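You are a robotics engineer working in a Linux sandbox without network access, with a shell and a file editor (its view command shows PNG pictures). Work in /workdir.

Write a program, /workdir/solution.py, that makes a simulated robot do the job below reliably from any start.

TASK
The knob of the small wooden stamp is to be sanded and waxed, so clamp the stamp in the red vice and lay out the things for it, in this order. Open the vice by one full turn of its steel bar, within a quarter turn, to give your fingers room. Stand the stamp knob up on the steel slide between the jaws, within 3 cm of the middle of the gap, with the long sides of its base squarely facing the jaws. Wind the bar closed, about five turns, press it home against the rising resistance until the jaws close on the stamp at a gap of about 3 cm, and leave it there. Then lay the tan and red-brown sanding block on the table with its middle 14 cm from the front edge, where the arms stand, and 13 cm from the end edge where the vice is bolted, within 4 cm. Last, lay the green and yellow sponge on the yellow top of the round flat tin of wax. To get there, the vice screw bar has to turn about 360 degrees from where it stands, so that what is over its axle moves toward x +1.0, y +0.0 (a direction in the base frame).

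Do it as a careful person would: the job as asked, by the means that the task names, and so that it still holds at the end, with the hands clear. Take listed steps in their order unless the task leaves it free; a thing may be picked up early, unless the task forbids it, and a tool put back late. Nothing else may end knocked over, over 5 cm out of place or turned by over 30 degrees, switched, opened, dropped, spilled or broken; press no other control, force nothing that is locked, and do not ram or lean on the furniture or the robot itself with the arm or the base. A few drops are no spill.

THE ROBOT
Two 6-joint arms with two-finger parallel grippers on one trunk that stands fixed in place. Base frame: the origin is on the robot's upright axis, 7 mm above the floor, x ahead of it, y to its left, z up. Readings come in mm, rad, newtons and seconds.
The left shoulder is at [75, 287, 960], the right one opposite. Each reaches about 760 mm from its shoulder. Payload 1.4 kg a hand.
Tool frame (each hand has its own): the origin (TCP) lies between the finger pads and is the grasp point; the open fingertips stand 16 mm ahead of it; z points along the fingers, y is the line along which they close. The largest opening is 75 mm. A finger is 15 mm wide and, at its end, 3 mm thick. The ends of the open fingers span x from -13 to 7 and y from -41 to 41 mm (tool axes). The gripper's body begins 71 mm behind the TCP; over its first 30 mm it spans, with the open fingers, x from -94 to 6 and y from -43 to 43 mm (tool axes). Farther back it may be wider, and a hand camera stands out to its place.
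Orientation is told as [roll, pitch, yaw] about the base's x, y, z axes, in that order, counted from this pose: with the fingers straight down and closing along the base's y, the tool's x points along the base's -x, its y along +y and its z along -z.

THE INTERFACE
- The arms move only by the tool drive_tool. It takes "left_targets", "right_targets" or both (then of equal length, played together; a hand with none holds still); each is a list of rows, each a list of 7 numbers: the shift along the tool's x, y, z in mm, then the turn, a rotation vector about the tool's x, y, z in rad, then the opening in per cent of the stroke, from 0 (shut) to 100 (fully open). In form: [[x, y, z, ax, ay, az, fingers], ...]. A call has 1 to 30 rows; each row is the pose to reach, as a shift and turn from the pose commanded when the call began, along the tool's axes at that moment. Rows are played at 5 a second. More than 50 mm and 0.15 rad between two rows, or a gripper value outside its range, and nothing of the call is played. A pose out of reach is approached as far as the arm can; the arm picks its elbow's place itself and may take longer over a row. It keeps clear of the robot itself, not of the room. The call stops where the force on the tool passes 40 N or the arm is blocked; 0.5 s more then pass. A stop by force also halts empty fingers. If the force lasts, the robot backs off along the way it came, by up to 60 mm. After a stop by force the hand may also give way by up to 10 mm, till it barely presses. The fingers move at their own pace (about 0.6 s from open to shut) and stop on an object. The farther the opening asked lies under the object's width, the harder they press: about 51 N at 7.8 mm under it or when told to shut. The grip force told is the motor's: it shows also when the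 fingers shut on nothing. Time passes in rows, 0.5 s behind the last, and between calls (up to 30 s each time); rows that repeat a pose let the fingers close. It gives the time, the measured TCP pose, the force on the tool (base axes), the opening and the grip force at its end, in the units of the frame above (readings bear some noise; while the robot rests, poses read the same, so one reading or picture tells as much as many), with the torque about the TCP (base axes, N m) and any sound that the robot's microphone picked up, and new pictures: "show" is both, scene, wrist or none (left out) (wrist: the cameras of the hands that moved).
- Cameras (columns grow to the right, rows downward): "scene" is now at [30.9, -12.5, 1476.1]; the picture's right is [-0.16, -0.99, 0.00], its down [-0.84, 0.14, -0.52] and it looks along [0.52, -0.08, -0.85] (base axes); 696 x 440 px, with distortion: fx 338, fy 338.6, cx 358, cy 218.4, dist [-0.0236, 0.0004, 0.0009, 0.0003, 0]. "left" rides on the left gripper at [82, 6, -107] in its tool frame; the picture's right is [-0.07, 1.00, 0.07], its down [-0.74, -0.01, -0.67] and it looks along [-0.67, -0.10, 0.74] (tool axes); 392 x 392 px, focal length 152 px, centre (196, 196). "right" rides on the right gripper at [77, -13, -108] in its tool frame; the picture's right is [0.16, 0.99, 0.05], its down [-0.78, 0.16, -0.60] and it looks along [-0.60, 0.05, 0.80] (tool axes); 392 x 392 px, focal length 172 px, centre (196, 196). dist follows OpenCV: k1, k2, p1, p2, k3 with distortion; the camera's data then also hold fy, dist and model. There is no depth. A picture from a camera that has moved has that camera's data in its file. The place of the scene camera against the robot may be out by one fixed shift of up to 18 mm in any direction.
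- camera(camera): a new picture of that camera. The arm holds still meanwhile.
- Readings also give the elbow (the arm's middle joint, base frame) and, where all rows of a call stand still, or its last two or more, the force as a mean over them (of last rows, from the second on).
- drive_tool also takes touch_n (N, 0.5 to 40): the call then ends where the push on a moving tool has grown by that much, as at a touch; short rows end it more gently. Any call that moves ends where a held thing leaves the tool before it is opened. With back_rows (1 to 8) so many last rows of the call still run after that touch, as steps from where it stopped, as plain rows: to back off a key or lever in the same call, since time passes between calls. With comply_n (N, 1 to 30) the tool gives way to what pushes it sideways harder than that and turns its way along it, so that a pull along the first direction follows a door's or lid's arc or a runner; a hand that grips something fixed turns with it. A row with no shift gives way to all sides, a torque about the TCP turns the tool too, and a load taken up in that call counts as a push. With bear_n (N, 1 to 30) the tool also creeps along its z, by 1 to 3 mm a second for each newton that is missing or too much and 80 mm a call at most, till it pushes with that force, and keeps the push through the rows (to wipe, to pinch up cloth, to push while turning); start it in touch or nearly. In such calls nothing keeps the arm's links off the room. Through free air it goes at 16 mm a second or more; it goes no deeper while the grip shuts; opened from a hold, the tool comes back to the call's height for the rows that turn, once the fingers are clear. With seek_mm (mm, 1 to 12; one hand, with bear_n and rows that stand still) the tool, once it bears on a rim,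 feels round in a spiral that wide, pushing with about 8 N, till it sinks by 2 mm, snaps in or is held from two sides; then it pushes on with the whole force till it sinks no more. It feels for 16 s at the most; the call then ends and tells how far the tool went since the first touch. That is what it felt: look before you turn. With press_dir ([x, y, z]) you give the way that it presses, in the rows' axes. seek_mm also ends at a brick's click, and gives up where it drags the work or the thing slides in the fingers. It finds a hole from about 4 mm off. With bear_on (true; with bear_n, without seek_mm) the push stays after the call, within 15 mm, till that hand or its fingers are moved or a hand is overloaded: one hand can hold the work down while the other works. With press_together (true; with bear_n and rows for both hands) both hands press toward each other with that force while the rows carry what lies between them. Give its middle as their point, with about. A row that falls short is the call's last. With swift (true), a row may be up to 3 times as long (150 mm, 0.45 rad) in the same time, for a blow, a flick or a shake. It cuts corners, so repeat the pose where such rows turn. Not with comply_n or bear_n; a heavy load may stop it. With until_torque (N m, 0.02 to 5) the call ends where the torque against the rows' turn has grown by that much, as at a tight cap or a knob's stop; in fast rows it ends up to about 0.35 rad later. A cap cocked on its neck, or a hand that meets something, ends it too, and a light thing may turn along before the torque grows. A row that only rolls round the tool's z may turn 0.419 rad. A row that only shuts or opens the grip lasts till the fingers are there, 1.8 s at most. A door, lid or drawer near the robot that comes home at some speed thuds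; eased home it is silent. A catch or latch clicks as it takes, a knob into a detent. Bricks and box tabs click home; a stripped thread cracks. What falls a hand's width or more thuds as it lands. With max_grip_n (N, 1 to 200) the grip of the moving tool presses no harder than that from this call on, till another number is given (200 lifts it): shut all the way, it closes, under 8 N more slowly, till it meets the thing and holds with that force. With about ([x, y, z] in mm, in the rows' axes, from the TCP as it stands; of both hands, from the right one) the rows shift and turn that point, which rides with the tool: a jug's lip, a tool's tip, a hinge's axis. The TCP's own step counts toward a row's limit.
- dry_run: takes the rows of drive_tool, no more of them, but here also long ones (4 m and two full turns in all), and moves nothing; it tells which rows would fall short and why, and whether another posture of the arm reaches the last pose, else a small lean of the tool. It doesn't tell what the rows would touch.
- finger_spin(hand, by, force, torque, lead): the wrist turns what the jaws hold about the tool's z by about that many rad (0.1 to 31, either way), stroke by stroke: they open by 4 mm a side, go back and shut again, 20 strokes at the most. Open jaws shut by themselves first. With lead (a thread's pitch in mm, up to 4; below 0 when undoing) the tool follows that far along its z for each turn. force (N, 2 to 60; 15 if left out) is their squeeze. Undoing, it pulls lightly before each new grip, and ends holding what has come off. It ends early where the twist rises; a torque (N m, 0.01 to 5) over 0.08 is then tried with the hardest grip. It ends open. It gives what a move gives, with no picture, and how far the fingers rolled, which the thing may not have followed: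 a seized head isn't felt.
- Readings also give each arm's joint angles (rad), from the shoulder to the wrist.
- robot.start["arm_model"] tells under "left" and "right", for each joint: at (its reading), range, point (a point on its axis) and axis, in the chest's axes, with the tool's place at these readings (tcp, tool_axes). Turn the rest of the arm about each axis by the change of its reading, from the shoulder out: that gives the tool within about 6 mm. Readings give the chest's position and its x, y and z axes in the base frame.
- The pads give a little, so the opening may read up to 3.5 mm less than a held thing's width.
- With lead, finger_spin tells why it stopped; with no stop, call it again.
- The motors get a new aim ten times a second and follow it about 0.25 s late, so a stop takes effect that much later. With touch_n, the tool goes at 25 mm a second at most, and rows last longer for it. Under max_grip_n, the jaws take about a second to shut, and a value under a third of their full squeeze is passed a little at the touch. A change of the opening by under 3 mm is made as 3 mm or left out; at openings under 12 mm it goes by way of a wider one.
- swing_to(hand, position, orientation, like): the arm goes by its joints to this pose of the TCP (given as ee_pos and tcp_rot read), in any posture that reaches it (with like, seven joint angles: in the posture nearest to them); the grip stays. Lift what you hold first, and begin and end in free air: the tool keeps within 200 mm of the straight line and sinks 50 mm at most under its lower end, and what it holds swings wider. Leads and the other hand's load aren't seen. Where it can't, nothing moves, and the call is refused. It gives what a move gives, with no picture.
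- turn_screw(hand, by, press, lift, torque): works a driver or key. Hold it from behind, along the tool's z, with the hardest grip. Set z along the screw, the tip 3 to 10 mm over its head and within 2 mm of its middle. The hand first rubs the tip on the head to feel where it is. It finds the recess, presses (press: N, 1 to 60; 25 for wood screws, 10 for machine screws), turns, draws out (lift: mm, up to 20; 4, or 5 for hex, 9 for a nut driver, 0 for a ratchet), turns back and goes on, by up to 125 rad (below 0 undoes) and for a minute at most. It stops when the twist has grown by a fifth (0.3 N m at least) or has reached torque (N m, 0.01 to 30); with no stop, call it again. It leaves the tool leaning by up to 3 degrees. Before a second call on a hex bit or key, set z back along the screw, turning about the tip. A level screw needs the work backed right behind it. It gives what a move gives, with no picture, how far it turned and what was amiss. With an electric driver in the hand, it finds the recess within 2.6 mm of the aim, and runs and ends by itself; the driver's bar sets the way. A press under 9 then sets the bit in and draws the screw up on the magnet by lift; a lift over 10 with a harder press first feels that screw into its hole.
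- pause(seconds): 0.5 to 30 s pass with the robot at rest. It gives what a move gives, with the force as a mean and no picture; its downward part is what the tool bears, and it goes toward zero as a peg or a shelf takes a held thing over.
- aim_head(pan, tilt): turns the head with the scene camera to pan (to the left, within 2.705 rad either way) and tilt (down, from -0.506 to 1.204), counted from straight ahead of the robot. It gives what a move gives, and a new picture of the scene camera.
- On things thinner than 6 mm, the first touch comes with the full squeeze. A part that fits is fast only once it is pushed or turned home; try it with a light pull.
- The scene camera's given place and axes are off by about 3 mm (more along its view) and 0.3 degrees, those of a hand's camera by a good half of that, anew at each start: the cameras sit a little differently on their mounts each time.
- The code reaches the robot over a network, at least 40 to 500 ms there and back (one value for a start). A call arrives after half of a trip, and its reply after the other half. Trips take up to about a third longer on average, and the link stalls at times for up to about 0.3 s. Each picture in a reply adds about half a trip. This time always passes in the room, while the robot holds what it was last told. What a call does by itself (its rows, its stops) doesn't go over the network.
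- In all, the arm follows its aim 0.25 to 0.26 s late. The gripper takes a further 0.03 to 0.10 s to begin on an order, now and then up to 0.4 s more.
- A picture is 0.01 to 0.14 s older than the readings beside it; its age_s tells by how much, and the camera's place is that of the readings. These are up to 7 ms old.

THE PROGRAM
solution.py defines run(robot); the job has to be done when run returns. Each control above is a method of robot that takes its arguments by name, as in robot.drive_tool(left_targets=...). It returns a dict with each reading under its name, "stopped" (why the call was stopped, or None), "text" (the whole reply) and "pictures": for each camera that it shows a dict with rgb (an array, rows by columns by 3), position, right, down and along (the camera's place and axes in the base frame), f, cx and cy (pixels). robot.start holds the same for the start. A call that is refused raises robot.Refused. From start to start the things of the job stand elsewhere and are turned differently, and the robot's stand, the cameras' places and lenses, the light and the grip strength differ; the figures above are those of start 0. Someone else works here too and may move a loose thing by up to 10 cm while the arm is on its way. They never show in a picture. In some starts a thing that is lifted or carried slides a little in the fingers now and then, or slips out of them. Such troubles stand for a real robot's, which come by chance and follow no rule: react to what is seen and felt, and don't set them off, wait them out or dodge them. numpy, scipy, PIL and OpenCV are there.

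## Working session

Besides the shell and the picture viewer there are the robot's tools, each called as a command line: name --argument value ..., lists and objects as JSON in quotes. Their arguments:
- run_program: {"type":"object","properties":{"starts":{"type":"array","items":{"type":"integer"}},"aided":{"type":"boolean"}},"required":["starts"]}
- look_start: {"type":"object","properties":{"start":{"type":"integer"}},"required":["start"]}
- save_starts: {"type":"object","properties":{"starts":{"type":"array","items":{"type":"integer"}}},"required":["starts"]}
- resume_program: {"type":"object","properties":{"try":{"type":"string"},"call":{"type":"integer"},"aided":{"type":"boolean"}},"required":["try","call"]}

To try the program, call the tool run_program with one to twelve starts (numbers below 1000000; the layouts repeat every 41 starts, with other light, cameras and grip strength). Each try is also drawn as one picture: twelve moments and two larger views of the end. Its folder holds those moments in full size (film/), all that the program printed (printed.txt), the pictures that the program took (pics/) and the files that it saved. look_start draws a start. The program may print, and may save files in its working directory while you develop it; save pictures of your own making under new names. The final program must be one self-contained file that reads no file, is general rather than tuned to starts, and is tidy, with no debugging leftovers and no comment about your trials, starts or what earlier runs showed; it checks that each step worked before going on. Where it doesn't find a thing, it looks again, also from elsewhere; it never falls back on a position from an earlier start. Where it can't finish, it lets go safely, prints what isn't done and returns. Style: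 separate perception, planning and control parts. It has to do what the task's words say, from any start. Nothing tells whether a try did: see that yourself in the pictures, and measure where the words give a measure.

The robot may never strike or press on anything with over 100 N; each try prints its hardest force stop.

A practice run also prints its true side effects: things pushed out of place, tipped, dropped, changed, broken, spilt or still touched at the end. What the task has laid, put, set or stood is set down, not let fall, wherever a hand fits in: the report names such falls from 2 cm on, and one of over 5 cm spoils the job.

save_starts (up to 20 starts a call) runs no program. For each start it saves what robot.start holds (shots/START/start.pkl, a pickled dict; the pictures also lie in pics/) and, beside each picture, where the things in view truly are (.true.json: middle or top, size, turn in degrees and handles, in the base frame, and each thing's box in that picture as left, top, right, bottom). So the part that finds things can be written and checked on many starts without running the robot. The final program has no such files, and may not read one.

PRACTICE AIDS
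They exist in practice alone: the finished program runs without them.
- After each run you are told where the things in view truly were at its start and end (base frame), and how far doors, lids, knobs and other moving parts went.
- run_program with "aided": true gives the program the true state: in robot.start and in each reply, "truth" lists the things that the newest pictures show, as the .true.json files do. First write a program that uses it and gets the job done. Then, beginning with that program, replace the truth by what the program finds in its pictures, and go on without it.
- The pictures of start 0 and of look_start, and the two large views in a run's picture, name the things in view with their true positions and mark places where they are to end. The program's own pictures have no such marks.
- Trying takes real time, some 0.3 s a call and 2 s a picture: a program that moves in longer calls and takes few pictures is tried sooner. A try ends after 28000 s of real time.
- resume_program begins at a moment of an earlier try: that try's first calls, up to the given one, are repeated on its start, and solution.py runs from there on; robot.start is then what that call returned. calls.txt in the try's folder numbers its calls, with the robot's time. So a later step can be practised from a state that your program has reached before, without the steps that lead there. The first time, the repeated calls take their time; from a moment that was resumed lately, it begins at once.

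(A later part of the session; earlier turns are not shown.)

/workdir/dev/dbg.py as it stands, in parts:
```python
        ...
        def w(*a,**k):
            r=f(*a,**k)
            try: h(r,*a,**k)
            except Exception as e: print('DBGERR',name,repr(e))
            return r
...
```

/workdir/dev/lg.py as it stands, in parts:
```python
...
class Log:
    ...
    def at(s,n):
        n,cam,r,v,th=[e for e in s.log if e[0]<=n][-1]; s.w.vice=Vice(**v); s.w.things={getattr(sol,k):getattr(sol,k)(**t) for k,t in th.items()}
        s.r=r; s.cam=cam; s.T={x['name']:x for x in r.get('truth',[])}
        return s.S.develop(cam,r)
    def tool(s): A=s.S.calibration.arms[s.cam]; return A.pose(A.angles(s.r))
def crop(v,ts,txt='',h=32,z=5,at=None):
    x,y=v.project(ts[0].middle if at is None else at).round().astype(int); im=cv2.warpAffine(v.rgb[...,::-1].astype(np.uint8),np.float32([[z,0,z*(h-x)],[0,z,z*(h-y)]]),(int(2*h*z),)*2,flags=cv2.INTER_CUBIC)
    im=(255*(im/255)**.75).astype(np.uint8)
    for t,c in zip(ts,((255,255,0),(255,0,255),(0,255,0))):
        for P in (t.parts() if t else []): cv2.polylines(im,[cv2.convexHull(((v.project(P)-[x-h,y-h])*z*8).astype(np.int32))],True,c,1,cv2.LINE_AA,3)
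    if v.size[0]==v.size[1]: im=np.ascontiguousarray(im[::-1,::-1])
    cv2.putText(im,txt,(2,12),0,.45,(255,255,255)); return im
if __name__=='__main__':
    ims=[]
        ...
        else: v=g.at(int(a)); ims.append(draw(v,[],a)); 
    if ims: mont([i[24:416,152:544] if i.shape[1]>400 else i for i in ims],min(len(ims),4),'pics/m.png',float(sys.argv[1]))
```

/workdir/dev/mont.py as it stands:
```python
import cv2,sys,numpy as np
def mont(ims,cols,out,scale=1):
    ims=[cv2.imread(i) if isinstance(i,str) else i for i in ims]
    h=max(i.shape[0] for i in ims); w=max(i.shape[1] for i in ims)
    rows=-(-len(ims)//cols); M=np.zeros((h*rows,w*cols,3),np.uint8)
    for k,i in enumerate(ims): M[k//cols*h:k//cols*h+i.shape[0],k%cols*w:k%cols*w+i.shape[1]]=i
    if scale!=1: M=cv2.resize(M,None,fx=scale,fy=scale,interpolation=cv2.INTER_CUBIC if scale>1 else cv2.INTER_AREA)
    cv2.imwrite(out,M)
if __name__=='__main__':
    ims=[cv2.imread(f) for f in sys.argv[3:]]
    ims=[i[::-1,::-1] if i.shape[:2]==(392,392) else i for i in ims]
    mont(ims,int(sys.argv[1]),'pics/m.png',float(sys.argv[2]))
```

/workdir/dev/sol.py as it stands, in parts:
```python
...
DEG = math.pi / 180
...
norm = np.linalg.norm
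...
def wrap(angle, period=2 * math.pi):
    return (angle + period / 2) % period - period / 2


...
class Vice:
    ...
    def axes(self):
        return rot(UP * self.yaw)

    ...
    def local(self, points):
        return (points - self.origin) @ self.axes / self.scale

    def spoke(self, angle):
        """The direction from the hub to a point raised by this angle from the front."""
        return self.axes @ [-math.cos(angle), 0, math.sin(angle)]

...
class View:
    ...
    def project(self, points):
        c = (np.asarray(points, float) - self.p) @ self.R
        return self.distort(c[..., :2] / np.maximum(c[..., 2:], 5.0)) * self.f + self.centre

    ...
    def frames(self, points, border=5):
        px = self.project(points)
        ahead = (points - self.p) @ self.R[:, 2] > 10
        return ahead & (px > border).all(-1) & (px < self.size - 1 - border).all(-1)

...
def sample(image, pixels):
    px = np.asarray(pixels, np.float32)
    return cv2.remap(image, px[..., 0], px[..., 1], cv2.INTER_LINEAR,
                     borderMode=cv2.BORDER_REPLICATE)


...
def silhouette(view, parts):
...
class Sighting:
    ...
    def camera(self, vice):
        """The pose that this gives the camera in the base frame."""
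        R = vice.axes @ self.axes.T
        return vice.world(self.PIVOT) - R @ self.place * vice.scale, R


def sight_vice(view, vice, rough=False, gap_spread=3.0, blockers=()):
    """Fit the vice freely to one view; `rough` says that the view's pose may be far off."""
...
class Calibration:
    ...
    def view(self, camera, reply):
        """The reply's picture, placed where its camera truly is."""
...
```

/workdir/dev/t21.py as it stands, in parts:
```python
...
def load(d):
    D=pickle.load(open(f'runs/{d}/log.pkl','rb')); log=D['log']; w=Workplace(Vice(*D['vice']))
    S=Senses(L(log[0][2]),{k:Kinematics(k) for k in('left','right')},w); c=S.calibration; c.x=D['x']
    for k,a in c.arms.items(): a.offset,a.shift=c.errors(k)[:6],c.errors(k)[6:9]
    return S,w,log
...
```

View /workdir/runs/016_start39/film.png

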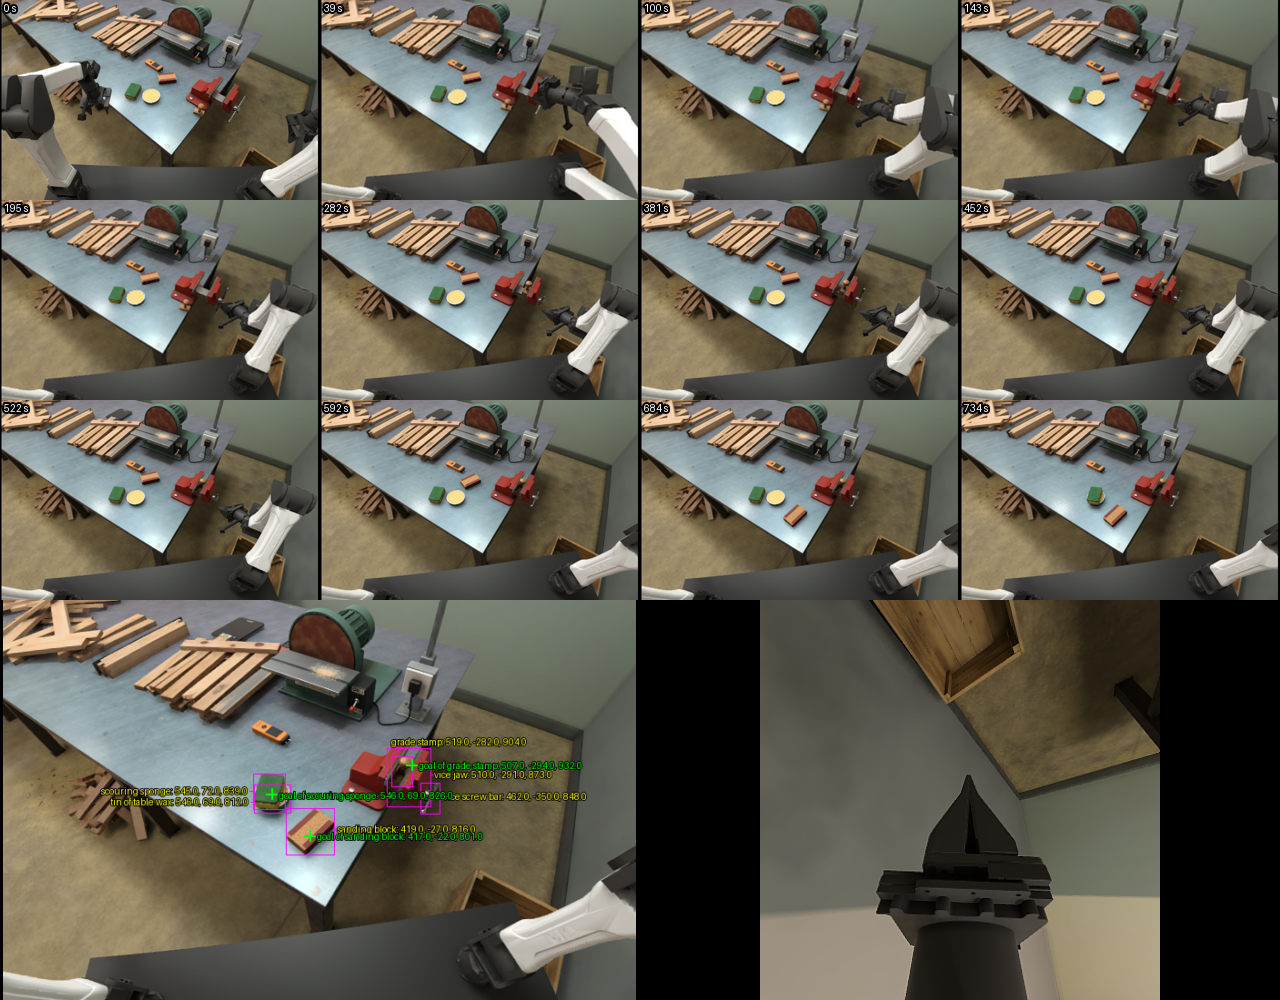

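```bash
cd /workdir && grep -A14 "^#58 " runs/016_start36/trace.txt | cut -c1-170;  grep -A16 "^#153 " runs/016_start36/trace.txt | cut -c1-170; for s in 36 28 19 11 39; do echo $s; grep "push_round<stroke<wind" runs/016_start$s/trace.txt | tail -11 | cut -c1-170; done
```

```text
#58 r nudge<stroke<wind [   1.3 -134.6  -12.1] aim [-2.9 12.6 -0.4] dq [16  3 -2 -3  8  3] w 0.0 F [ 1.8  2.1 -0.4] sp 16
#59 r push_round<stroke<wind [ -10.  -134.3  -11.6] aim [-10.7  22.3   4.4] dq [21 -6 -1  7 72 -9] w 0.0 F [-3.5  1.9  0.6] sp 17
#60 r push_round<stroke<wind [ -24.3 -134.6   -5.6] aim [-14.9  30.1   4.8] dq [ 32  -1 -12  18  90 -10] w 0.0 F [-3.4  3.3  0.2] sp 18
#61 r push_round<stroke<wind [ -35.7 -132.2    0.9] aim [-20.6  33.8   3.7] dq [ 38  -5   2  12 106  -4] w 0.0 F [-4.2  3.8  0.6] sp 17
#62 r push_round<stroke<wind [ -54.2 -128.2    2.3] aim [-18.5  32.4   9.1] dq [41 -8 -7 10 98 -9] w 0.0 F [-3.5  4.3  0.7] sp 20
#63 r push_round<stroke<wind [ -60.5 -127.3   16.8] aim [-19.5  30.5  12.7] dq [ 39 -21   5  11 102 -10] w 0.0 F [-4.1  3.9  1. ] sp 21
#64 r push_round<stroke<wind [ -74.6 -119.7   33.5] aim [-12.1  21.8  12.8] dq [ 30 -19   0   4  65 -10] w 0.0 F [-2.3  3.2  0.9] sp 31
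#65 r push_round<stroke<wind [ -85.7 -106.7   44.7] aim [ 4.7  0.9 21.3] dq [  1 -19 -24 -12  10   5] w 0.0 F [-0.   0.1  1.7] sp 38
#66 r push_round<stroke<wind [ -73.9 -122.1   58.6] aim [10.6 -5.  26.7] dq [ -5 -25 -29 -14 -18  11] w 0.0 F [ 1.3 -0.4  1.7] sp 36
#67 r push_round<stroke<wind [ -66.  -123.3   72.2] aim [ 12.7 -10.   29.9] dq [-11 -33 -18 -31 -34  13] w 0.0 F [ 2.1 -1.   2.3] sp 31
#68 r push_round<stroke<wind [ -52.5 -129.9   92. ] aim [ 9.1 -8.5 25.1] dq [-10 -21 -28 -18 -18   7] w 0.0 F [ 0.9 -1.1  1.7] sp 26
#69 r push_round<stroke<wind [ -35.7 -131.5  111.7] aim [ 6.7 -4.6 14.8] dq [ -4  -2 -28 -24 -19   4] w 0.0 F [ 1.4 -0.1  1.4] sp 19
#70 r push_round<stroke<wind [ -19.9 -129.   114.2] aim [ 5.9 -2.   6.9] dq [  1   6 -20 -19 -28   6] w 0.0 F [2.4 0.7 0.7] sp 18
#71 r stroke<wind<open_vice [ -32.2 -175.2  109.1] aim [ 0.2 -1.9 -6.6] dq [ -3  21 -28  24   6 -10] w 0.0 F [-0.7 -0.3 -1.3] sp 16
#73 r stroke<wind<open_vice [ -44.7 -177.   101. ] aim [-1.1 -3.7 -5.8] dq [ -7  13 -13  19   9 -14] w 0.0 F [-1.2 -0.9 -1. ] sp 15
#153 r nudge<stroke<wind [   1.3 -139.6   84.2] aim [-3.3 14.9  9.4] dq [ 20 -20  17 -14   7   4] w 0.0 F [1.6 2.2 0.5] sp 19
#154 r push_round<stroke<wind [   0.4 -138.5   86.9] aim [-11.9  25.8  27.6] dq [ 24 -39   7 -13  83   9] w 0.0 F [-4.2  1.8  1.9] sp 18
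#155 r push_round<stroke<wind [  -7.3 -137.8   91.2] aim [-16.5  34.6  41.2] dq [ 34 -45  -7 -37 115  17] w 0.0 F [-5.2  2.9  3.5] sp 19
#156 r push_round<stroke<wind [ -25.  -129.8  118.2] aim [-15.7  33.3  26.2] dq [ 39 -22 -24 -11  89  15] w 0.0 F [-2.8  4.2  1.8] sp 20
#157 r push_round<stroke<wind [ -50.4 -110.9  119.4] aim [-3.7 12.6  6.3] dq [ 17   4 -36  34  25  -7] w 0.0 F [-0.6  2.1 -1.1] sp 21
#158 r push_round<stroke<wind [ -57.6 -113.1  110.6] aim [  1.3  -4.9 -15.2] dq [ -6   7   8  51 -24 -20] w 0.0 F [ 0.5 -0.7 -3.2] sp 20
#159 r push_round<stroke<wind [ -61.4 -130.1   81.3] aim [  2.8  -5.5 -14.7] dq [ -6  21 -14  41 -25 -15] w 0.0 F [ 0.6 -0.6 -2.7] sp 30
#160 r push_round<stroke<wind [ -63.9 -131.6   70. ] aim [ -0.5  -4.5 -20.8] dq [ -5  27   2  16 -19 -12] w 0.0 F [ 0.5 -0.4 -1.9] sp 34
#161 r push_round<stroke<wind [ -66.7 -131.6   57. ] aim [ -3.3  -3.4 -24.5] dq [-5 35  1 18 -9 -8] w 0.0 F [-0.1 -0.5 -1.9] sp 36
#162 r push_round<stroke<wind [ -67.4 -131.2   40.3] aim [ -4.6  -2.6 -25.2] dq [-4 37 -4 32 -3 -4] w 0.0 F [-0.5 -0.5 -2.4] sp 33
#163 r push_round<stroke<wind [ -63.6 -131.7   26.1] aim [ -4.4  -1.4 -28.1] dq [ -1  37  -4  49 -16  -4] w 0.0 F [ 0.2  0.  -3.5] sp 24
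#164 r push_round<stroke<wind [ -56.  -130.5   12.3] aim [ -3.9  -1.1 -29.9] dq [  0  41  -8  50 -24  -3] w 0.0 F [ 0.9  0.4 -3.6] sp 20
#165 r push_round<stroke<wind [ -43.4 -127.7    0.4] aim [ -4.4  -2.9 -30.5] dq [ -1  32  11  34 -33  -6] w 0.0 F [ 1.5  0.2 -2.9] sp 18
#166 r push_round<stroke<wind [ -29.4 -128.7   -9.1] aim [ -3.2  -2.4 -28.3] dq [  2  29   9  25 -41  -8] w 0.0 F [ 2.8  0.8 -2.6] sp 18
#167 r stroke<wind<close_vice [ -35.3 -176.2    9.5] aim [-5.3 -2.6 -9.9] dq [-6  0 28  1 11 -9] w 0.0 F [-1.5 -1.  -0.2] sp 12
#169 r stroke<wind<close_vice [ -52.6 -175.5    5.9] aim [-0.9 -2.   3.9] dq [ -4 -15  20 -11   6   1] w 0.0 F [-0.6 -0.6  0.8] sp 13
#170 r nudge<settle<stroke [ -55.3 -178.     2.1] aim [ 0.7 -1.3 11.5] dq [ -3 -25  17 -18   8   2] w 0.0 F [-0.4 -0.5  1.4] sp 14
36
#452 r push_round<stroke<wind [-60.2 -98.2  76.4] aim [-22.5  14.1 -19.4] dq [14 17 21 36 90 -7] w 0.0 F [-5.5  0.4 -1.3] sp 30
#453 r push_round<stroke<wind [-62.6 -99.2  72.2] aim [-28.1  15.8 -30.1] dq [ 15  28  24  67 105 -14] w 0.0 F [-6.6  0.3 -3.1] sp 32
#454 r push_round<stroke<wind [-63.8 -98.9  69.9] aim [-31.5  17.2 -33.9] dq [ 17  32  22  90 115 -23] w 0.0 F [-7.4  0.3 -4.1] sp 32
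#455 r push_round<stroke<wind [-64.8 -98.9  66.7] aim [-34.6  18.6 -37.7] dq [ 19  40  22  94 124 -22] w 0.0 F [-8.   0.4 -4.2] sp 32
#456 r push_round<stroke<wind [-66.  -98.7  63.5] aim [-37.1  19.8 -42. ] dq [ 20  51  20  85 132 -22] w 0.0 F [-8.3  0.6 -3.9] sp 32
#457 r push_round<stroke<wind [-67.3 -98.7  59.5] aim [-38.8  21.1 -46.2] dq [ 23  59  26  69 129 -17] w 0.0 F [-7.9  1.1 -3.5] sp 32
#458 r push_round<stroke<wind [-68.6 -97.8  53.6] aim [-39.7  21.6 -58. ] dq [ 26  76  23  86 112 -19] w 0.0 F [-6.8  1.7 -5.2] sp 30
#459 r push_round<stroke<wind [-68.8 -97.9  51.2] aim [-40.4  22.5 -63.8] dq [ 28  77  29 105  97 -23] w 0.0 F [-5.9  2.2 -6.5] sp 30
#460 r push_round<stroke<wind [-69.1 -97.7  49.1] aim [-40.8  23.2 -70.1] dq [ 31  80  36 115  78 -31] w 0.0 F [-4.9  2.7 -7.6] sp 30
#461 r push_round<stroke<wind [-68.8 -97.6  48.3] aim [-41.3  23.7 -78. ] dq [ 33  84  44 125  57 -45] w 0.0 F [-3.6  3.3 -8.8] sp 29
#462 r push_round<stroke<wind [-68.6 -96.9  49. ] aim [-42.2  23.5 -87.5] dq [ 35  90  51 141  37 -59] w 0.0 F [ -2.5   3.8 -10.3] sp 29
28
#480 r push_round<stroke<wind [ -37.9 -101.2   95.5] aim [-11.1   7.4   9.1] dq [  7 -16   2  18  61  -4] w 0.0 F [-3.6 -0.4  0.3] sp 23
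#481 r push_round<stroke<wind [ -55.3 -101.    91. ] aim [-10.6   7.2   6.5] dq [  8 -19  16   6  48  -5] w 0.0 F [-2.8 -0.   0.4] sp 38
#482 r push_round<stroke<wind [ -60.8 -102.5   82.2] aim [-14.    8.6  -1.2] dq [ 10 -12  23  17  55  -2] w 0.0 F [-3.3  0.  -0.2] sp 47
#483 r push_round<stroke<wind [ -62.9 -102.2   77.9] aim [-18.7   9.5 -13.4] dq [ 10   7  17  38  75 -10] w 0.0 F [-4.7 -0.3 -1.5] sp 50
#484 r push_round<stroke<wind [ -64.4 -102.1   74.5] aim [-23.3  10.1 -26.2] dq [10 34 13 38 92 -4] w 0.0 F [-5.7 -0.4 -1.7] sp 51
#485 r push_round<stroke<wind [ -66.2 -102.2   67.8] aim [-26.9  10.9 -36.1] dq [ 12  44  21  51  91 -17] w 0.0 F [-5.7 -0.2 -3. ] sp 49
#486 r push_round<stroke<wind [ -67.6 -102.1   61.6] aim [-30.   11.7 -46.7] dq [ 14  56  23  71  86 -19] w 0.0 F [-5.5  0.2 -4.4] sp 49
#487 r push_round<stroke<wind [ -68.  -102.2   59. ] aim [-32.2  12.7 -52. ] dq [ 16  59  26  95  84 -27] w 0.0 F [-5.4  0.5 -5.8] sp 50
#488 r push_round<stroke<wind [ -68.3 -102.    57.5] aim [-34.4  13.4 -58.5] dq [ 19  66  34  93  76 -27] w 0.0 F [-5.   0.9 -6.1] sp 49
#489 r push_round<stroke<wind [ -68.3 -102.1   57.2] aim [-36.5  14.3 -67. ] dq [ 21  74  34 120  71 -38] w 0.0 F [-4.7  1.3 -7.8] sp 49
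#490 r push_round<stroke<wind [ -68.3 -102.    55.3] aim [-39.   15.  -73.1] dq [ 23  80  41 125  64 -40] w 0.0 F [-4.4  1.6 -8.4] sp 49
19
#363 r push_round<stroke<wind [  -6.3 -102.5   -7.3] aim [ 8.2 -9.8 -3.9] dq [-12  14 -17  -2 -36   4] w 0.0 F [ 1.7 -1.  -0.5] sp 39
#369 r push_round<stroke<wind [  -5.5 -104.2   99. ] aim [-6.4  5.2 10.4] dq [  5 -20   7   2  35   4] w 0.0 F [-2.  -0.1  0.9] sp 58
#370 r push_round<stroke<wind [ -18.5 -105.3  106.7] aim [-10.4   9.2  12.5] dq [ 10 -24  13  -7  51   7] w 0.0 F [-2.6  0.5  1.5] sp 68
#371 r push_round<stroke<wind [ -35.8 -103.6  108.2] aim [-11.4  11.5   8.5] dq [ 14 -16  11 -10  53   8] w 0.0 F [-2.4  1.2  1.4] sp 84
#372 r push_round<stroke<wind [ -50.2 -102.3  100.6] aim [-11.5  12.6   3.5] dq [ 17 -12  11   7  46   1] w 0.0 F [-2.   1.8  0.2] sp 98
#373 r push_round<stroke<wind [ -58.7 -102.1   88.2] aim [-13.3  13.6  -0.2] dq [ 20 -11  20  10  43  -3] w 0.0 F [-1.8  2.  -0.1] sp 106
#374 r push_round<stroke<wind [ -61.9 -103.    81.9] aim [-18.5  15.5 -10.2] dq [ 21   2  23  31  60 -10] w 0.0 F [-3.   2.  -1.5] sp 113
#375 r push_round<stroke<wind [ -63.1 -103.2   78.5] aim [-24.9  17.5 -22.7] dq [23 23 27 44 80 -8] w 0.0 F [-4.3  2.1 -2.4] sp 115
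#376 r push_round<stroke<wind [ -64.5 -102.7   75.3] aim [-31.1  18.9 -34.9] dq [ 24  41  30  69  95 -18] w 0.0 F [-5.4  2.1 -4.1] sp 115
#377 r push_round<stroke<wind [ -65.2 -102.5   73.3] aim [-35.   20.2 -39.3] dq [ 26  47  28  97 108 -25] w 0.0 F [-6.4  2.2 -5.5] sp 115
#378 r push_round<stroke<wind [ -65.9 -103.2   69.9] aim [-39.   22.2 -42.7] dq [ 29  52  36  94 113 -26] w 0.0 F [-6.7  2.5 -5.4] sp 114
11
#362 r push_round<stroke<wind [  -2.6 -107.5   98.2] aim [-8.4  7.1  7.9] dq [ 13 -19  13  -3  15   4] w 0.0 F [-0.7  0.7  0.4] sp 87
#363 r push_round<stroke<wind [ -12.  -108.4   99.6] aim [-15.5  13.5  17.5] dq [ 21 -29   8 -11  47   5] w 0.0 F [-2.4  0.9  1.2] sp 97
#364 r push_round<stroke<wind [ -26.7 -107.   108.2] aim [-19.2  18.   15.6] dq [ 31 -21   5 -23  50   9] w 0.0 F [-1.8  2.9  1.3] sp 107
#365 r push_round<stroke<wind [ -41.  -101.6  106.4] aim [-21.7  17.4   9.2] dq [ 31 -18   9  -6  58  10] w 0.0 F [-2.5  2.5  0.7] sp 119
#366 r push_round<stroke<wind [ -54.4 -101.2   98. ] aim [-20.7  16.6   3.1] dq [ 31 -11   7   7  51   3] w 0.0 F [-1.9  3.2 -0.1] sp 129
#367 r push_round<stroke<wind [ -59.5 -101.1   90.3] aim [-23.5  15.8  -7.2] dq [31  4 17 -1 54  2] w 0.0 F [-2.2  2.8 -0.1] sp 134
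#368 r push_round<stroke<wind [ -62.  -101.6   85.6] aim [-27.8  15.4 -20.2] dq [33 16 25 18 60 -1] w 0.0 F [-2.7  2.5 -1.1] sp 137
#369 r push_round<stroke<wind [ -64.6 -101.2   82.1] aim [-31.4  14.4 -33.8] dq [32 31 25 50 72 -8] w 0.0 F [-3.5  2.2 -2.5] sp 140
#370 r push_round<stroke<wind [ -65.7 -101.1   78.2] aim [-35.5  13.  -47. ] dq [ 32  42  27  85  79 -16] w 0.0 F [-4.   2.1 -4.2] sp 140
#371 r push_round<stroke<wind [ -66.1 -100.9   77.5] aim [-37.7  11.5 -54.2] dq [ 30  44  27 125  83 -23] w 0.0 F [-4.3  2.2 -5.8] sp 140
#372 r push_round<stroke<wind [ -66.8 -101.1   74.8] aim [-39.6  10.2 -59.7] dq [ 31  45  31 144  77 -33] w 0.0 F [-4.   2.4 -6.8] sp 139
39
#403 r push_round<stroke<wind [-20.4 -96.6  -0.6] aim [ 7.8 -2.  -2.2] dq [ -5  14 -14 -10 -21   6] w 0.0 F [ 1.8  1.6 -0.9] sp 301
#404 r push_round<stroke<wind [ -5.8 -97.2  -4. ] aim [10.  -3.  -2.2] dq [ -3  10 -12 -12 -41  11] w 0.0 F [ 2.8  1.6 -1.1] sp 288
#405 r push_round<stroke<wind [  2.6 -97.4  -3.1] aim [12.5 -3.8 -1.5] dq [ -5   9 -16 -13 -46   6] w 0.0 F [ 3.2  1.6 -1.2] sp 282
#411 r push_round<stroke<wind [-11.2 -96.  111.1] aim [-3.5  1.2  1.2] dq [  7 -17   4  19  -6  -8] w 0.0 F [-0.6 -1.  -0.4] sp 291
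#412 r push_round<stroke<wind [ -20.4 -100.6  111.1] aim [-11.8   4.9  -0.8] dq [ 14 -12  12  21  24  -2] w 0.0 F [-1.8  0.1  0.1] sp 294
#413 r push_round<stroke<wind [-34.8 -99.5 103.3] aim [-13.8   7.5   2.2] dq [ 16 -10   6  23  46   2] w 0.0 F [-2.6  0.7  0.7] sp 299
#414 r push_round<stroke<wind [-54.8 -89.9 103.7] aim [-9.5  1.  -4.6] dq [10 -6 13 21  4 -1] w 0.0 F [-0.8  0.4 -0.8] sp 300
#415 r push_round<stroke<wind [-62.8 -90.3  90.8] aim [ -6.7  -4.5 -11.2] dq [  5   2  11  35 -28 -12] w 0.0 F [ 0.  -0.5 -2.4] sp 305
#416 r push_round<stroke<wind [-65.8 -91.3  80.2] aim [ -6.1  -8.9 -19.2] dq [  4  16  19  28 -58 -12] w 0.0 F [ 2.2  2.1 -5.6] sp 305
#417 r push_round<stroke<wind [-64.7 -90.6  72.6] aim [ -8.4 -14.2 -29.7] dq [  3  35  23  39 -84 -17] w 0.0 F [ 3.8  4.5 -9.3] sp 308
#418 r push_round<stroke<wind [-63.8 -90.3  72. ] aim [-11.4 -19.6 -37.2] dq [   1   40   26   66 -107  -20] w 0.0 F [  3.9   3.7 -10.8] sp 308
```

```bash
cd /workdir && python3 - <<'P'
import json,glob,pickle
L=pickle.load(open('runs/016_start11/log.pkl','rb'))['log']
for i in (3,-1):
  for x in L[i][2]['truth']:
    if 'vice' in x['name'] or 'stamp' in x['name']: print(i,x)
P
cat dev/h.py | head -60
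```

```text
3 {'name': 'vice screw bar', 'centre': [630.0, -20.0, 881.0], 'handles': [[630.0, -22.0, 881.0]], 'moves': 'turns', 'axis': [0.07, 1.0, 0.0], 'pivot': [631.0, -3.0, 881.0], 'now': 3400.0, 'shut_open': [0.0, 200.0]}
3 {'name': 'grade stamp', 'centre': [447.0, 138.0, 873.0], 'size': [55.0, 32.0, 80.0], 'yaw': -164.0, 'tilt': 0, 'foot_top_z': [832.0, 913.0]}
3 {'name': 'vice jaw', 'centre': [635.0, 58.0, 906.0], 'moves': 'slides', 'axis': [-0.07, -1.0, 0.0], 'now': 59.8, 'shut_open': [0.0, 84.0]}
-1 {'name': 'vice screw bar', 'centre': [632.0, 11.0, 881.0], 'handles': [[632.0, 9.0, 881.0]], 'moves': 'turns', 'axis': [0.07, 1.0, 0.0], 'pivot': [633.0, 28.0, 881.0], 'now': 1635.2, 'shut_open': [0.0, 200.0]}
-1 {'name': 'grade stamp', 'centre': [640.0, 104.0, 939.0], 'size': [55.0, 32.0, 80.0], 'yaw': 175.0, 'tilt': 5, 'foot_top_z': [898.0, 980.0]}
-1 {'name': 'vice jaw', 'centre': [637.0, 89.0, 906.0], 'moves': 'slides', 'axis': [-0.07, -1.0, 0.0], 'now': 28.8, 'shut_open': [0.0, 84.0]}
import pickle
np.set_printoptions(suppress=True,precision=1,linewidth=200)
def TT(r): return {x['name']:x for x in r.get('truth',[])}
class H:
    def __init__(s,robot):
        s.link=link=Link(robot); s.arms=arms={k:Arm(link,k) for k in('left','right')}; s.cal=cal=Calibration({k:a.model for k,a in arms.items()})
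        pan=robot.start['head pan, tilt'][0]; s.log=log=[]
        for a in arms.values():
            a.resync(); a.opening=0; a.play([raised(a.model,a.aim,max(10,1000-a.pose[0][2])),rest_posture(a.model,pan)])
        r=link.call('camera',camera='scene'); s.vice=vice=find_vice(cal.view('scene',r))
        d=vice.world([-130,150,0])-r['pictures']['scene']['position']; s.pan=pan=heading_of(d)
        r=link.call('aim_head',pan=pan,tilt=math.atan2(-d[2],norm(d[:2]))); log.append(('cal','scene',r)); s.T=TT(r)
        cal.add('scene',r,sight_vice(cal.view('scene',r),vice),vice)
        views=[]
        for k,n in(('right',5),('left',5)):
            a=arms[k]
            for q in plan_vice_views(a.model,vice,s.space(),n):
                s.go(a,q); r=s.shot(k,'cal'); g=sight_vice(cal.view(k,r),vice,True)
                if g: cal.add(k,r,g,vice); views.append((k,r))
                else: print('nosight',k)
            s.park(a)
        vice.gap=float(np.median([x[2].gap for x in cal.records]))
        vice.bar,c=find_bar([cal.view(*x) for x in views],vice); print('bar %.0f %.1f gap %.1f'%(vice.bar/DEG,c,vice.gap),'hub err',vice.hub-s.T['vice screw bar']['centre'])
    def space(s): return vice_space(s.vice)+ROBOT_DECK+Space.at_vice(s.vice,[[(-380,1000),(-10,2000),(-60,0)],[(-250,150),(-10,600),(0,80)],[(190,1000),(-10,2000),(0,300)]])
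    def go(s,a,q): a.play(plan_route(a.model,a.aim,q,s.space(),hand_balls(a.opening)))
    def park(s,a): s.go(a,rest_posture(a.model,s.pan))
    def shot(s,k,tag):
        r=s.link.call('camera',camera=k); s.log.append((tag,k,r)); s.T.update(TT(r)); return r
    def save(s):
        v=s.vice; pickle.dump(dict(log=s.log,x=s.cal.x,vice=(v.origin,v.yaw,v.scale,v.gap,v.bar)),open('log.pkl','wb'))
```

```bash
cd /workdir
cat > dev/t25.py <<'E'
from lg import *
import os
def cases():
    out=[]
    for d in sorted(glob.glob('runs/*/log.pkl')):
        d=d.split('/')[1]
        if int(d[:3])<15: continue
        g=Log(d)
        for e in g.log:
            if e[1]=='right' and e[0]>37 and e[3]:
                v=g.at(e[0]); T=g.T.get('vice screw bar'); l=g.w.vice.local(g.tool()[0])
                if T and l[1]<-g.w.vice.gap-85 and abs(l[0])<110 and l[2]<140:
                    v.scores={}; v.smooth=v.hue=v.chroma=v.light=None; v.rgb=v.rgb.astype(np.uint8)
                    out.append((d,e[0],v,replace(g.w.vice,gap=T['now']/60),T['now']))
    return out
if __name__=='__main__':
    C=cases(); pickle.dump(C,open('dev/barcases.pkl','wb')); print(len(C))
    ims=[]
    for d in sorted({c[0] for c in C}):
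        cs=[c for c in C if c[0]==d]
        for _,n,v,vice,now in cs[:3]:
            v.rgb=v.rgb.astype(np.float32)
            class B:
                def parts(s): return replace(vice,bar=now*DEG).parts()[-2:]
            ims.append(crop(v,[B()],'%s %d'%(d[-7:],now%180),h=110,z=1.4,at=vice.hub))
    mont(ims,6,'pics/m.png',1)
E
python3 dev/t25.py
```

```text
157
```

View /workdir/pics/m.png

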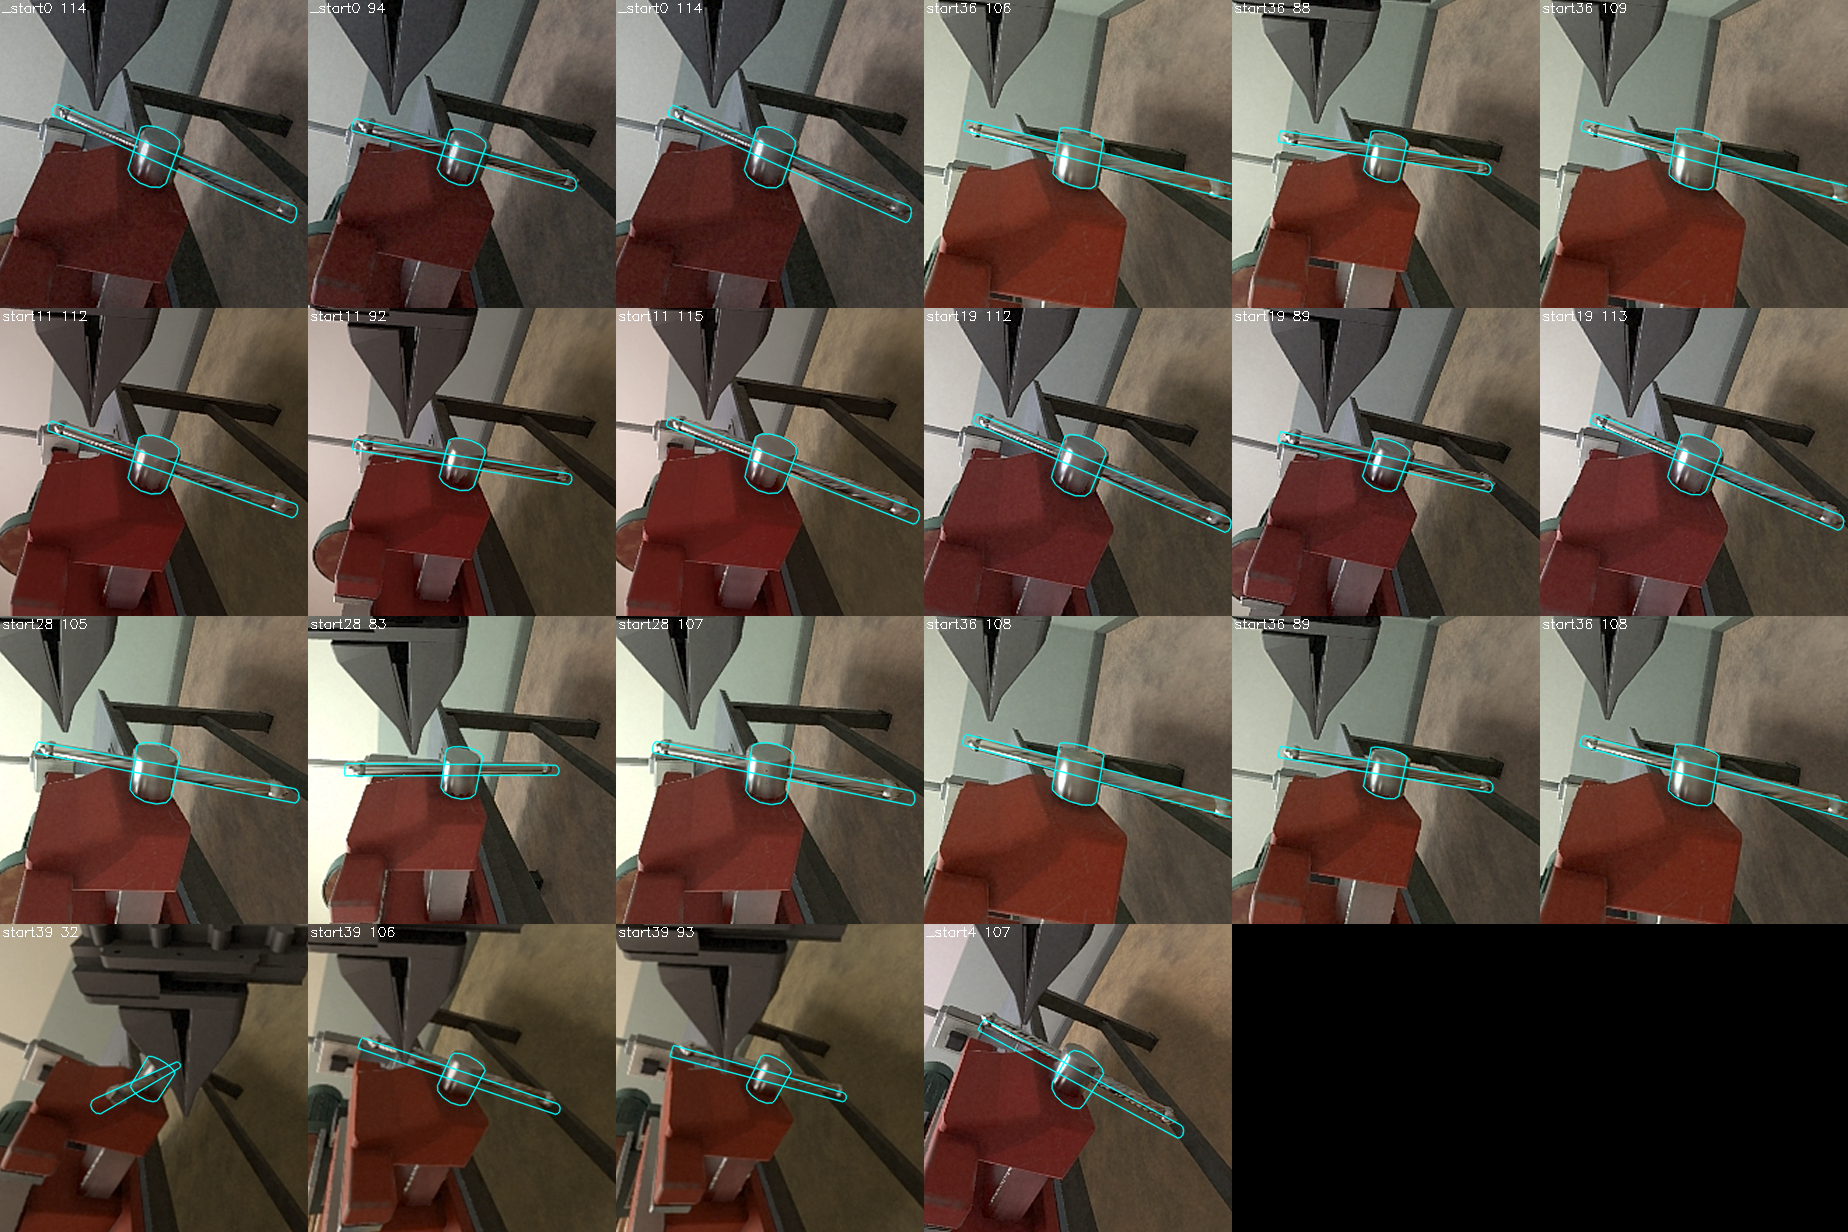

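```bash
cd /workdir && cat > dev/t26.py <<'E'
from lg import *
C=pickle.load(open('dev/barcases.pkl','rb'))
angles = np.arange(-90, 90, 2) * DEG
def ev(view,vice,off):
    radii = np.r_[-78:-20:4, 22:80:4] * vice.scale
    spokes = np.array([vice.spoke(a) for a in angles])[:, None]
    points = vice.hub+vice.axes@off + radii[:, None] * spokes
    sight = points - view.p
    side = np.cross(sight, spokes)
    side /= norm(side, axis=-1, keepdims=True)
    px = view.project(points)
    half = view.project(points + 4.0 * side) - px
    width = norm(half, axis=-1, keepdims=True) + 1e-6
    rgb = view.L
    inner, outer = half * np.maximum(1 - 1.2 / width, 0), half * (1 + 1.8 / width)
    sides = [norm(sample(rgb, px + s * inner) - sample(rgb, px + s * outer), axis=-1) for s in (-1, 1)]
    cover = silhouette(view, view.blockers + vice.parts()[-2:-1])
    seen = view.frames(points) & (sample(cover, px) == 0)
    return (np.minimum(np.minimum(*sides), 0.6) * seen).sum(1)/(10+seen.sum(1))
res={}
for d,n,v,vice,now in C:
    v.rgb=v.rgb.astype(np.float32); v.L=np.log(cv2.GaussianBlur(v.rgb, (0, 0), 0.6) + 15); v.smooth=cv2.GaussianBlur(v.rgb,(0,0),.7)
    def rep(k,e):
        b=np.argmax(e); o=np.abs(wrap(angles-angles[b],np.pi))>20*DEG
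        res.setdefault(d,{}).setdefault(k,[]).append((wrap(angles[b]/DEG-now,180),e[b]/e[o].max()))
    E={x:ev(v,vice,[0,x,0]) for x in np.arange(-6,6.1,1.5)}
    rep('plain',E[0]); rep('search',np.max([e*(1-(x/16)**2) for x,e in E.items()],0))
    s=sight_vice(v,replace(vice,bar=now*DEG),gap_spread=.3)
    if s:
        p0=v.p; v.p,v.R=s.camera(vice); rep('sight',ev(v,vice,[0,0,0]))
        rep('both',np.max([ev(v,vice,[0,x,0]) for x in (-1.5,0,1.5)],0))
for d,r in res.items():
    for k,a in r.items():
        a=np.array(a); print(d,k,len(a),'err mean %.1f sd %.1f max %.0f clar med %.1f min %.1f'%(a[:,0].mean(),a[:,0].std(),abs(a[:,0]).max(),np.median(a[:,1]),a[:,1].min()))
E
python3 dev/t26.py
```

```text
015_start0 plain 21 err mean -1.8 sd 3.8 max 12 clar med 1.7 min 1.2
015_start0 search 21 err mean 0.3 sd 1.8 max 5 clar med 1.7 min 1.2
015_start0 sight 21 err mean -2.1 sd 7.7 max 17 clar med 1.4 min 1.0
015_start0 both 21 err mean -2.2 sd 5.8 max 12 clar med 1.3 min 1.0
015_start36 plain 23 err mean -0.3 sd 2.2 max 6 clar med 2.1 min 1.3
015_start36 search 23 err mean -0.2 sd 2.2 max 6 clar med 1.7 min 1.1
015_start36 sight 4 err mean -14.2 sd 8.6 max 24 clar med 1.2 min 1.1
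015_start36 both 4 err mean -0.7 sd 1.3 max 2 clar med 1.4 min 1.1
016_start11 plain 17 err mean -0.3 sd 3.3 max 9 clar med 2.4 min 1.1
016_start11 search 17 err mean 1.0 sd 2.7 max 9 clar med 2.1 min 1.2
016_start11 sight 15 err mean -1.9 sd 2.6 max 8 clar med 1.9 min 1.1
016_start11 both 15 err mean -0.3 sd 3.4 max 9 clar med 2.1 min 1.4
016_start19 plain 19 err mean -1.7 sd 4.0 max 12 clar med 1.8 min 1.2
016_start19 search 19 err mean 0.3 sd 1.7 max 4 clar med 1.8 min 1.2
016_start19 sight 19 err mean -1.5 sd 6.8 max 13 clar med 1.4 min 1.1
016_start19 both 19 err mean -1.8 sd 6.6 max 14 clar med 1.6 min 1.1
016_start28 plain 28 err mean 1.5 sd 3.4 max 7 clar med 2.1 min 1.2
016_start28 search 28 err mean 0.4 sd 1.2 max 2 clar med 2.2 min 1.4
016_start28 sight 27 err mean -3.1 sd 8.6 max 20 clar med 1.8 min 1.1
016_start28 both 27 err mean -2.9 sd 7.0 max 20 clar med 1.8 min 1.1
016_start36 plain 26 err mean 1.3 sd 2.4 max 6 clar med 2.4 min 1.3
016_start36 search 26 err mean 0.6 sd 2.7 max 6 clar med 1.6 min 1.3
016_start36 sight 4 err mean -11.6 sd 8.3 max 19 clar med 1.3 min 1.2
016_start36 both 4 err mean -0.1 sd 1.9 max 3 clar med 1.3 min 1.2
016_start39 plain 22 err mean -1.4 sd 11.2 max 22 clar med 1.4 min 1.0
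016_start39 search 22 err mean -2.1 sd 4.2 max 14 clar med 1.8 min 1.1
016_start39 sight 16 err mean 0.7 sd 2.3 max 4 clar med 2.5 min 1.1
016_start39 both 16 err mean 0.7 sd 1.8 max 6 clar med 2.4 min 1.1
016_start4 plain 1 err mean 14.3 sd 0.0 max 14 clar med 1.0 min 1.0
016_start4 search 1 err mean 2.3 sd 0.0 max 2 clar med 1.5 min 1.5
```

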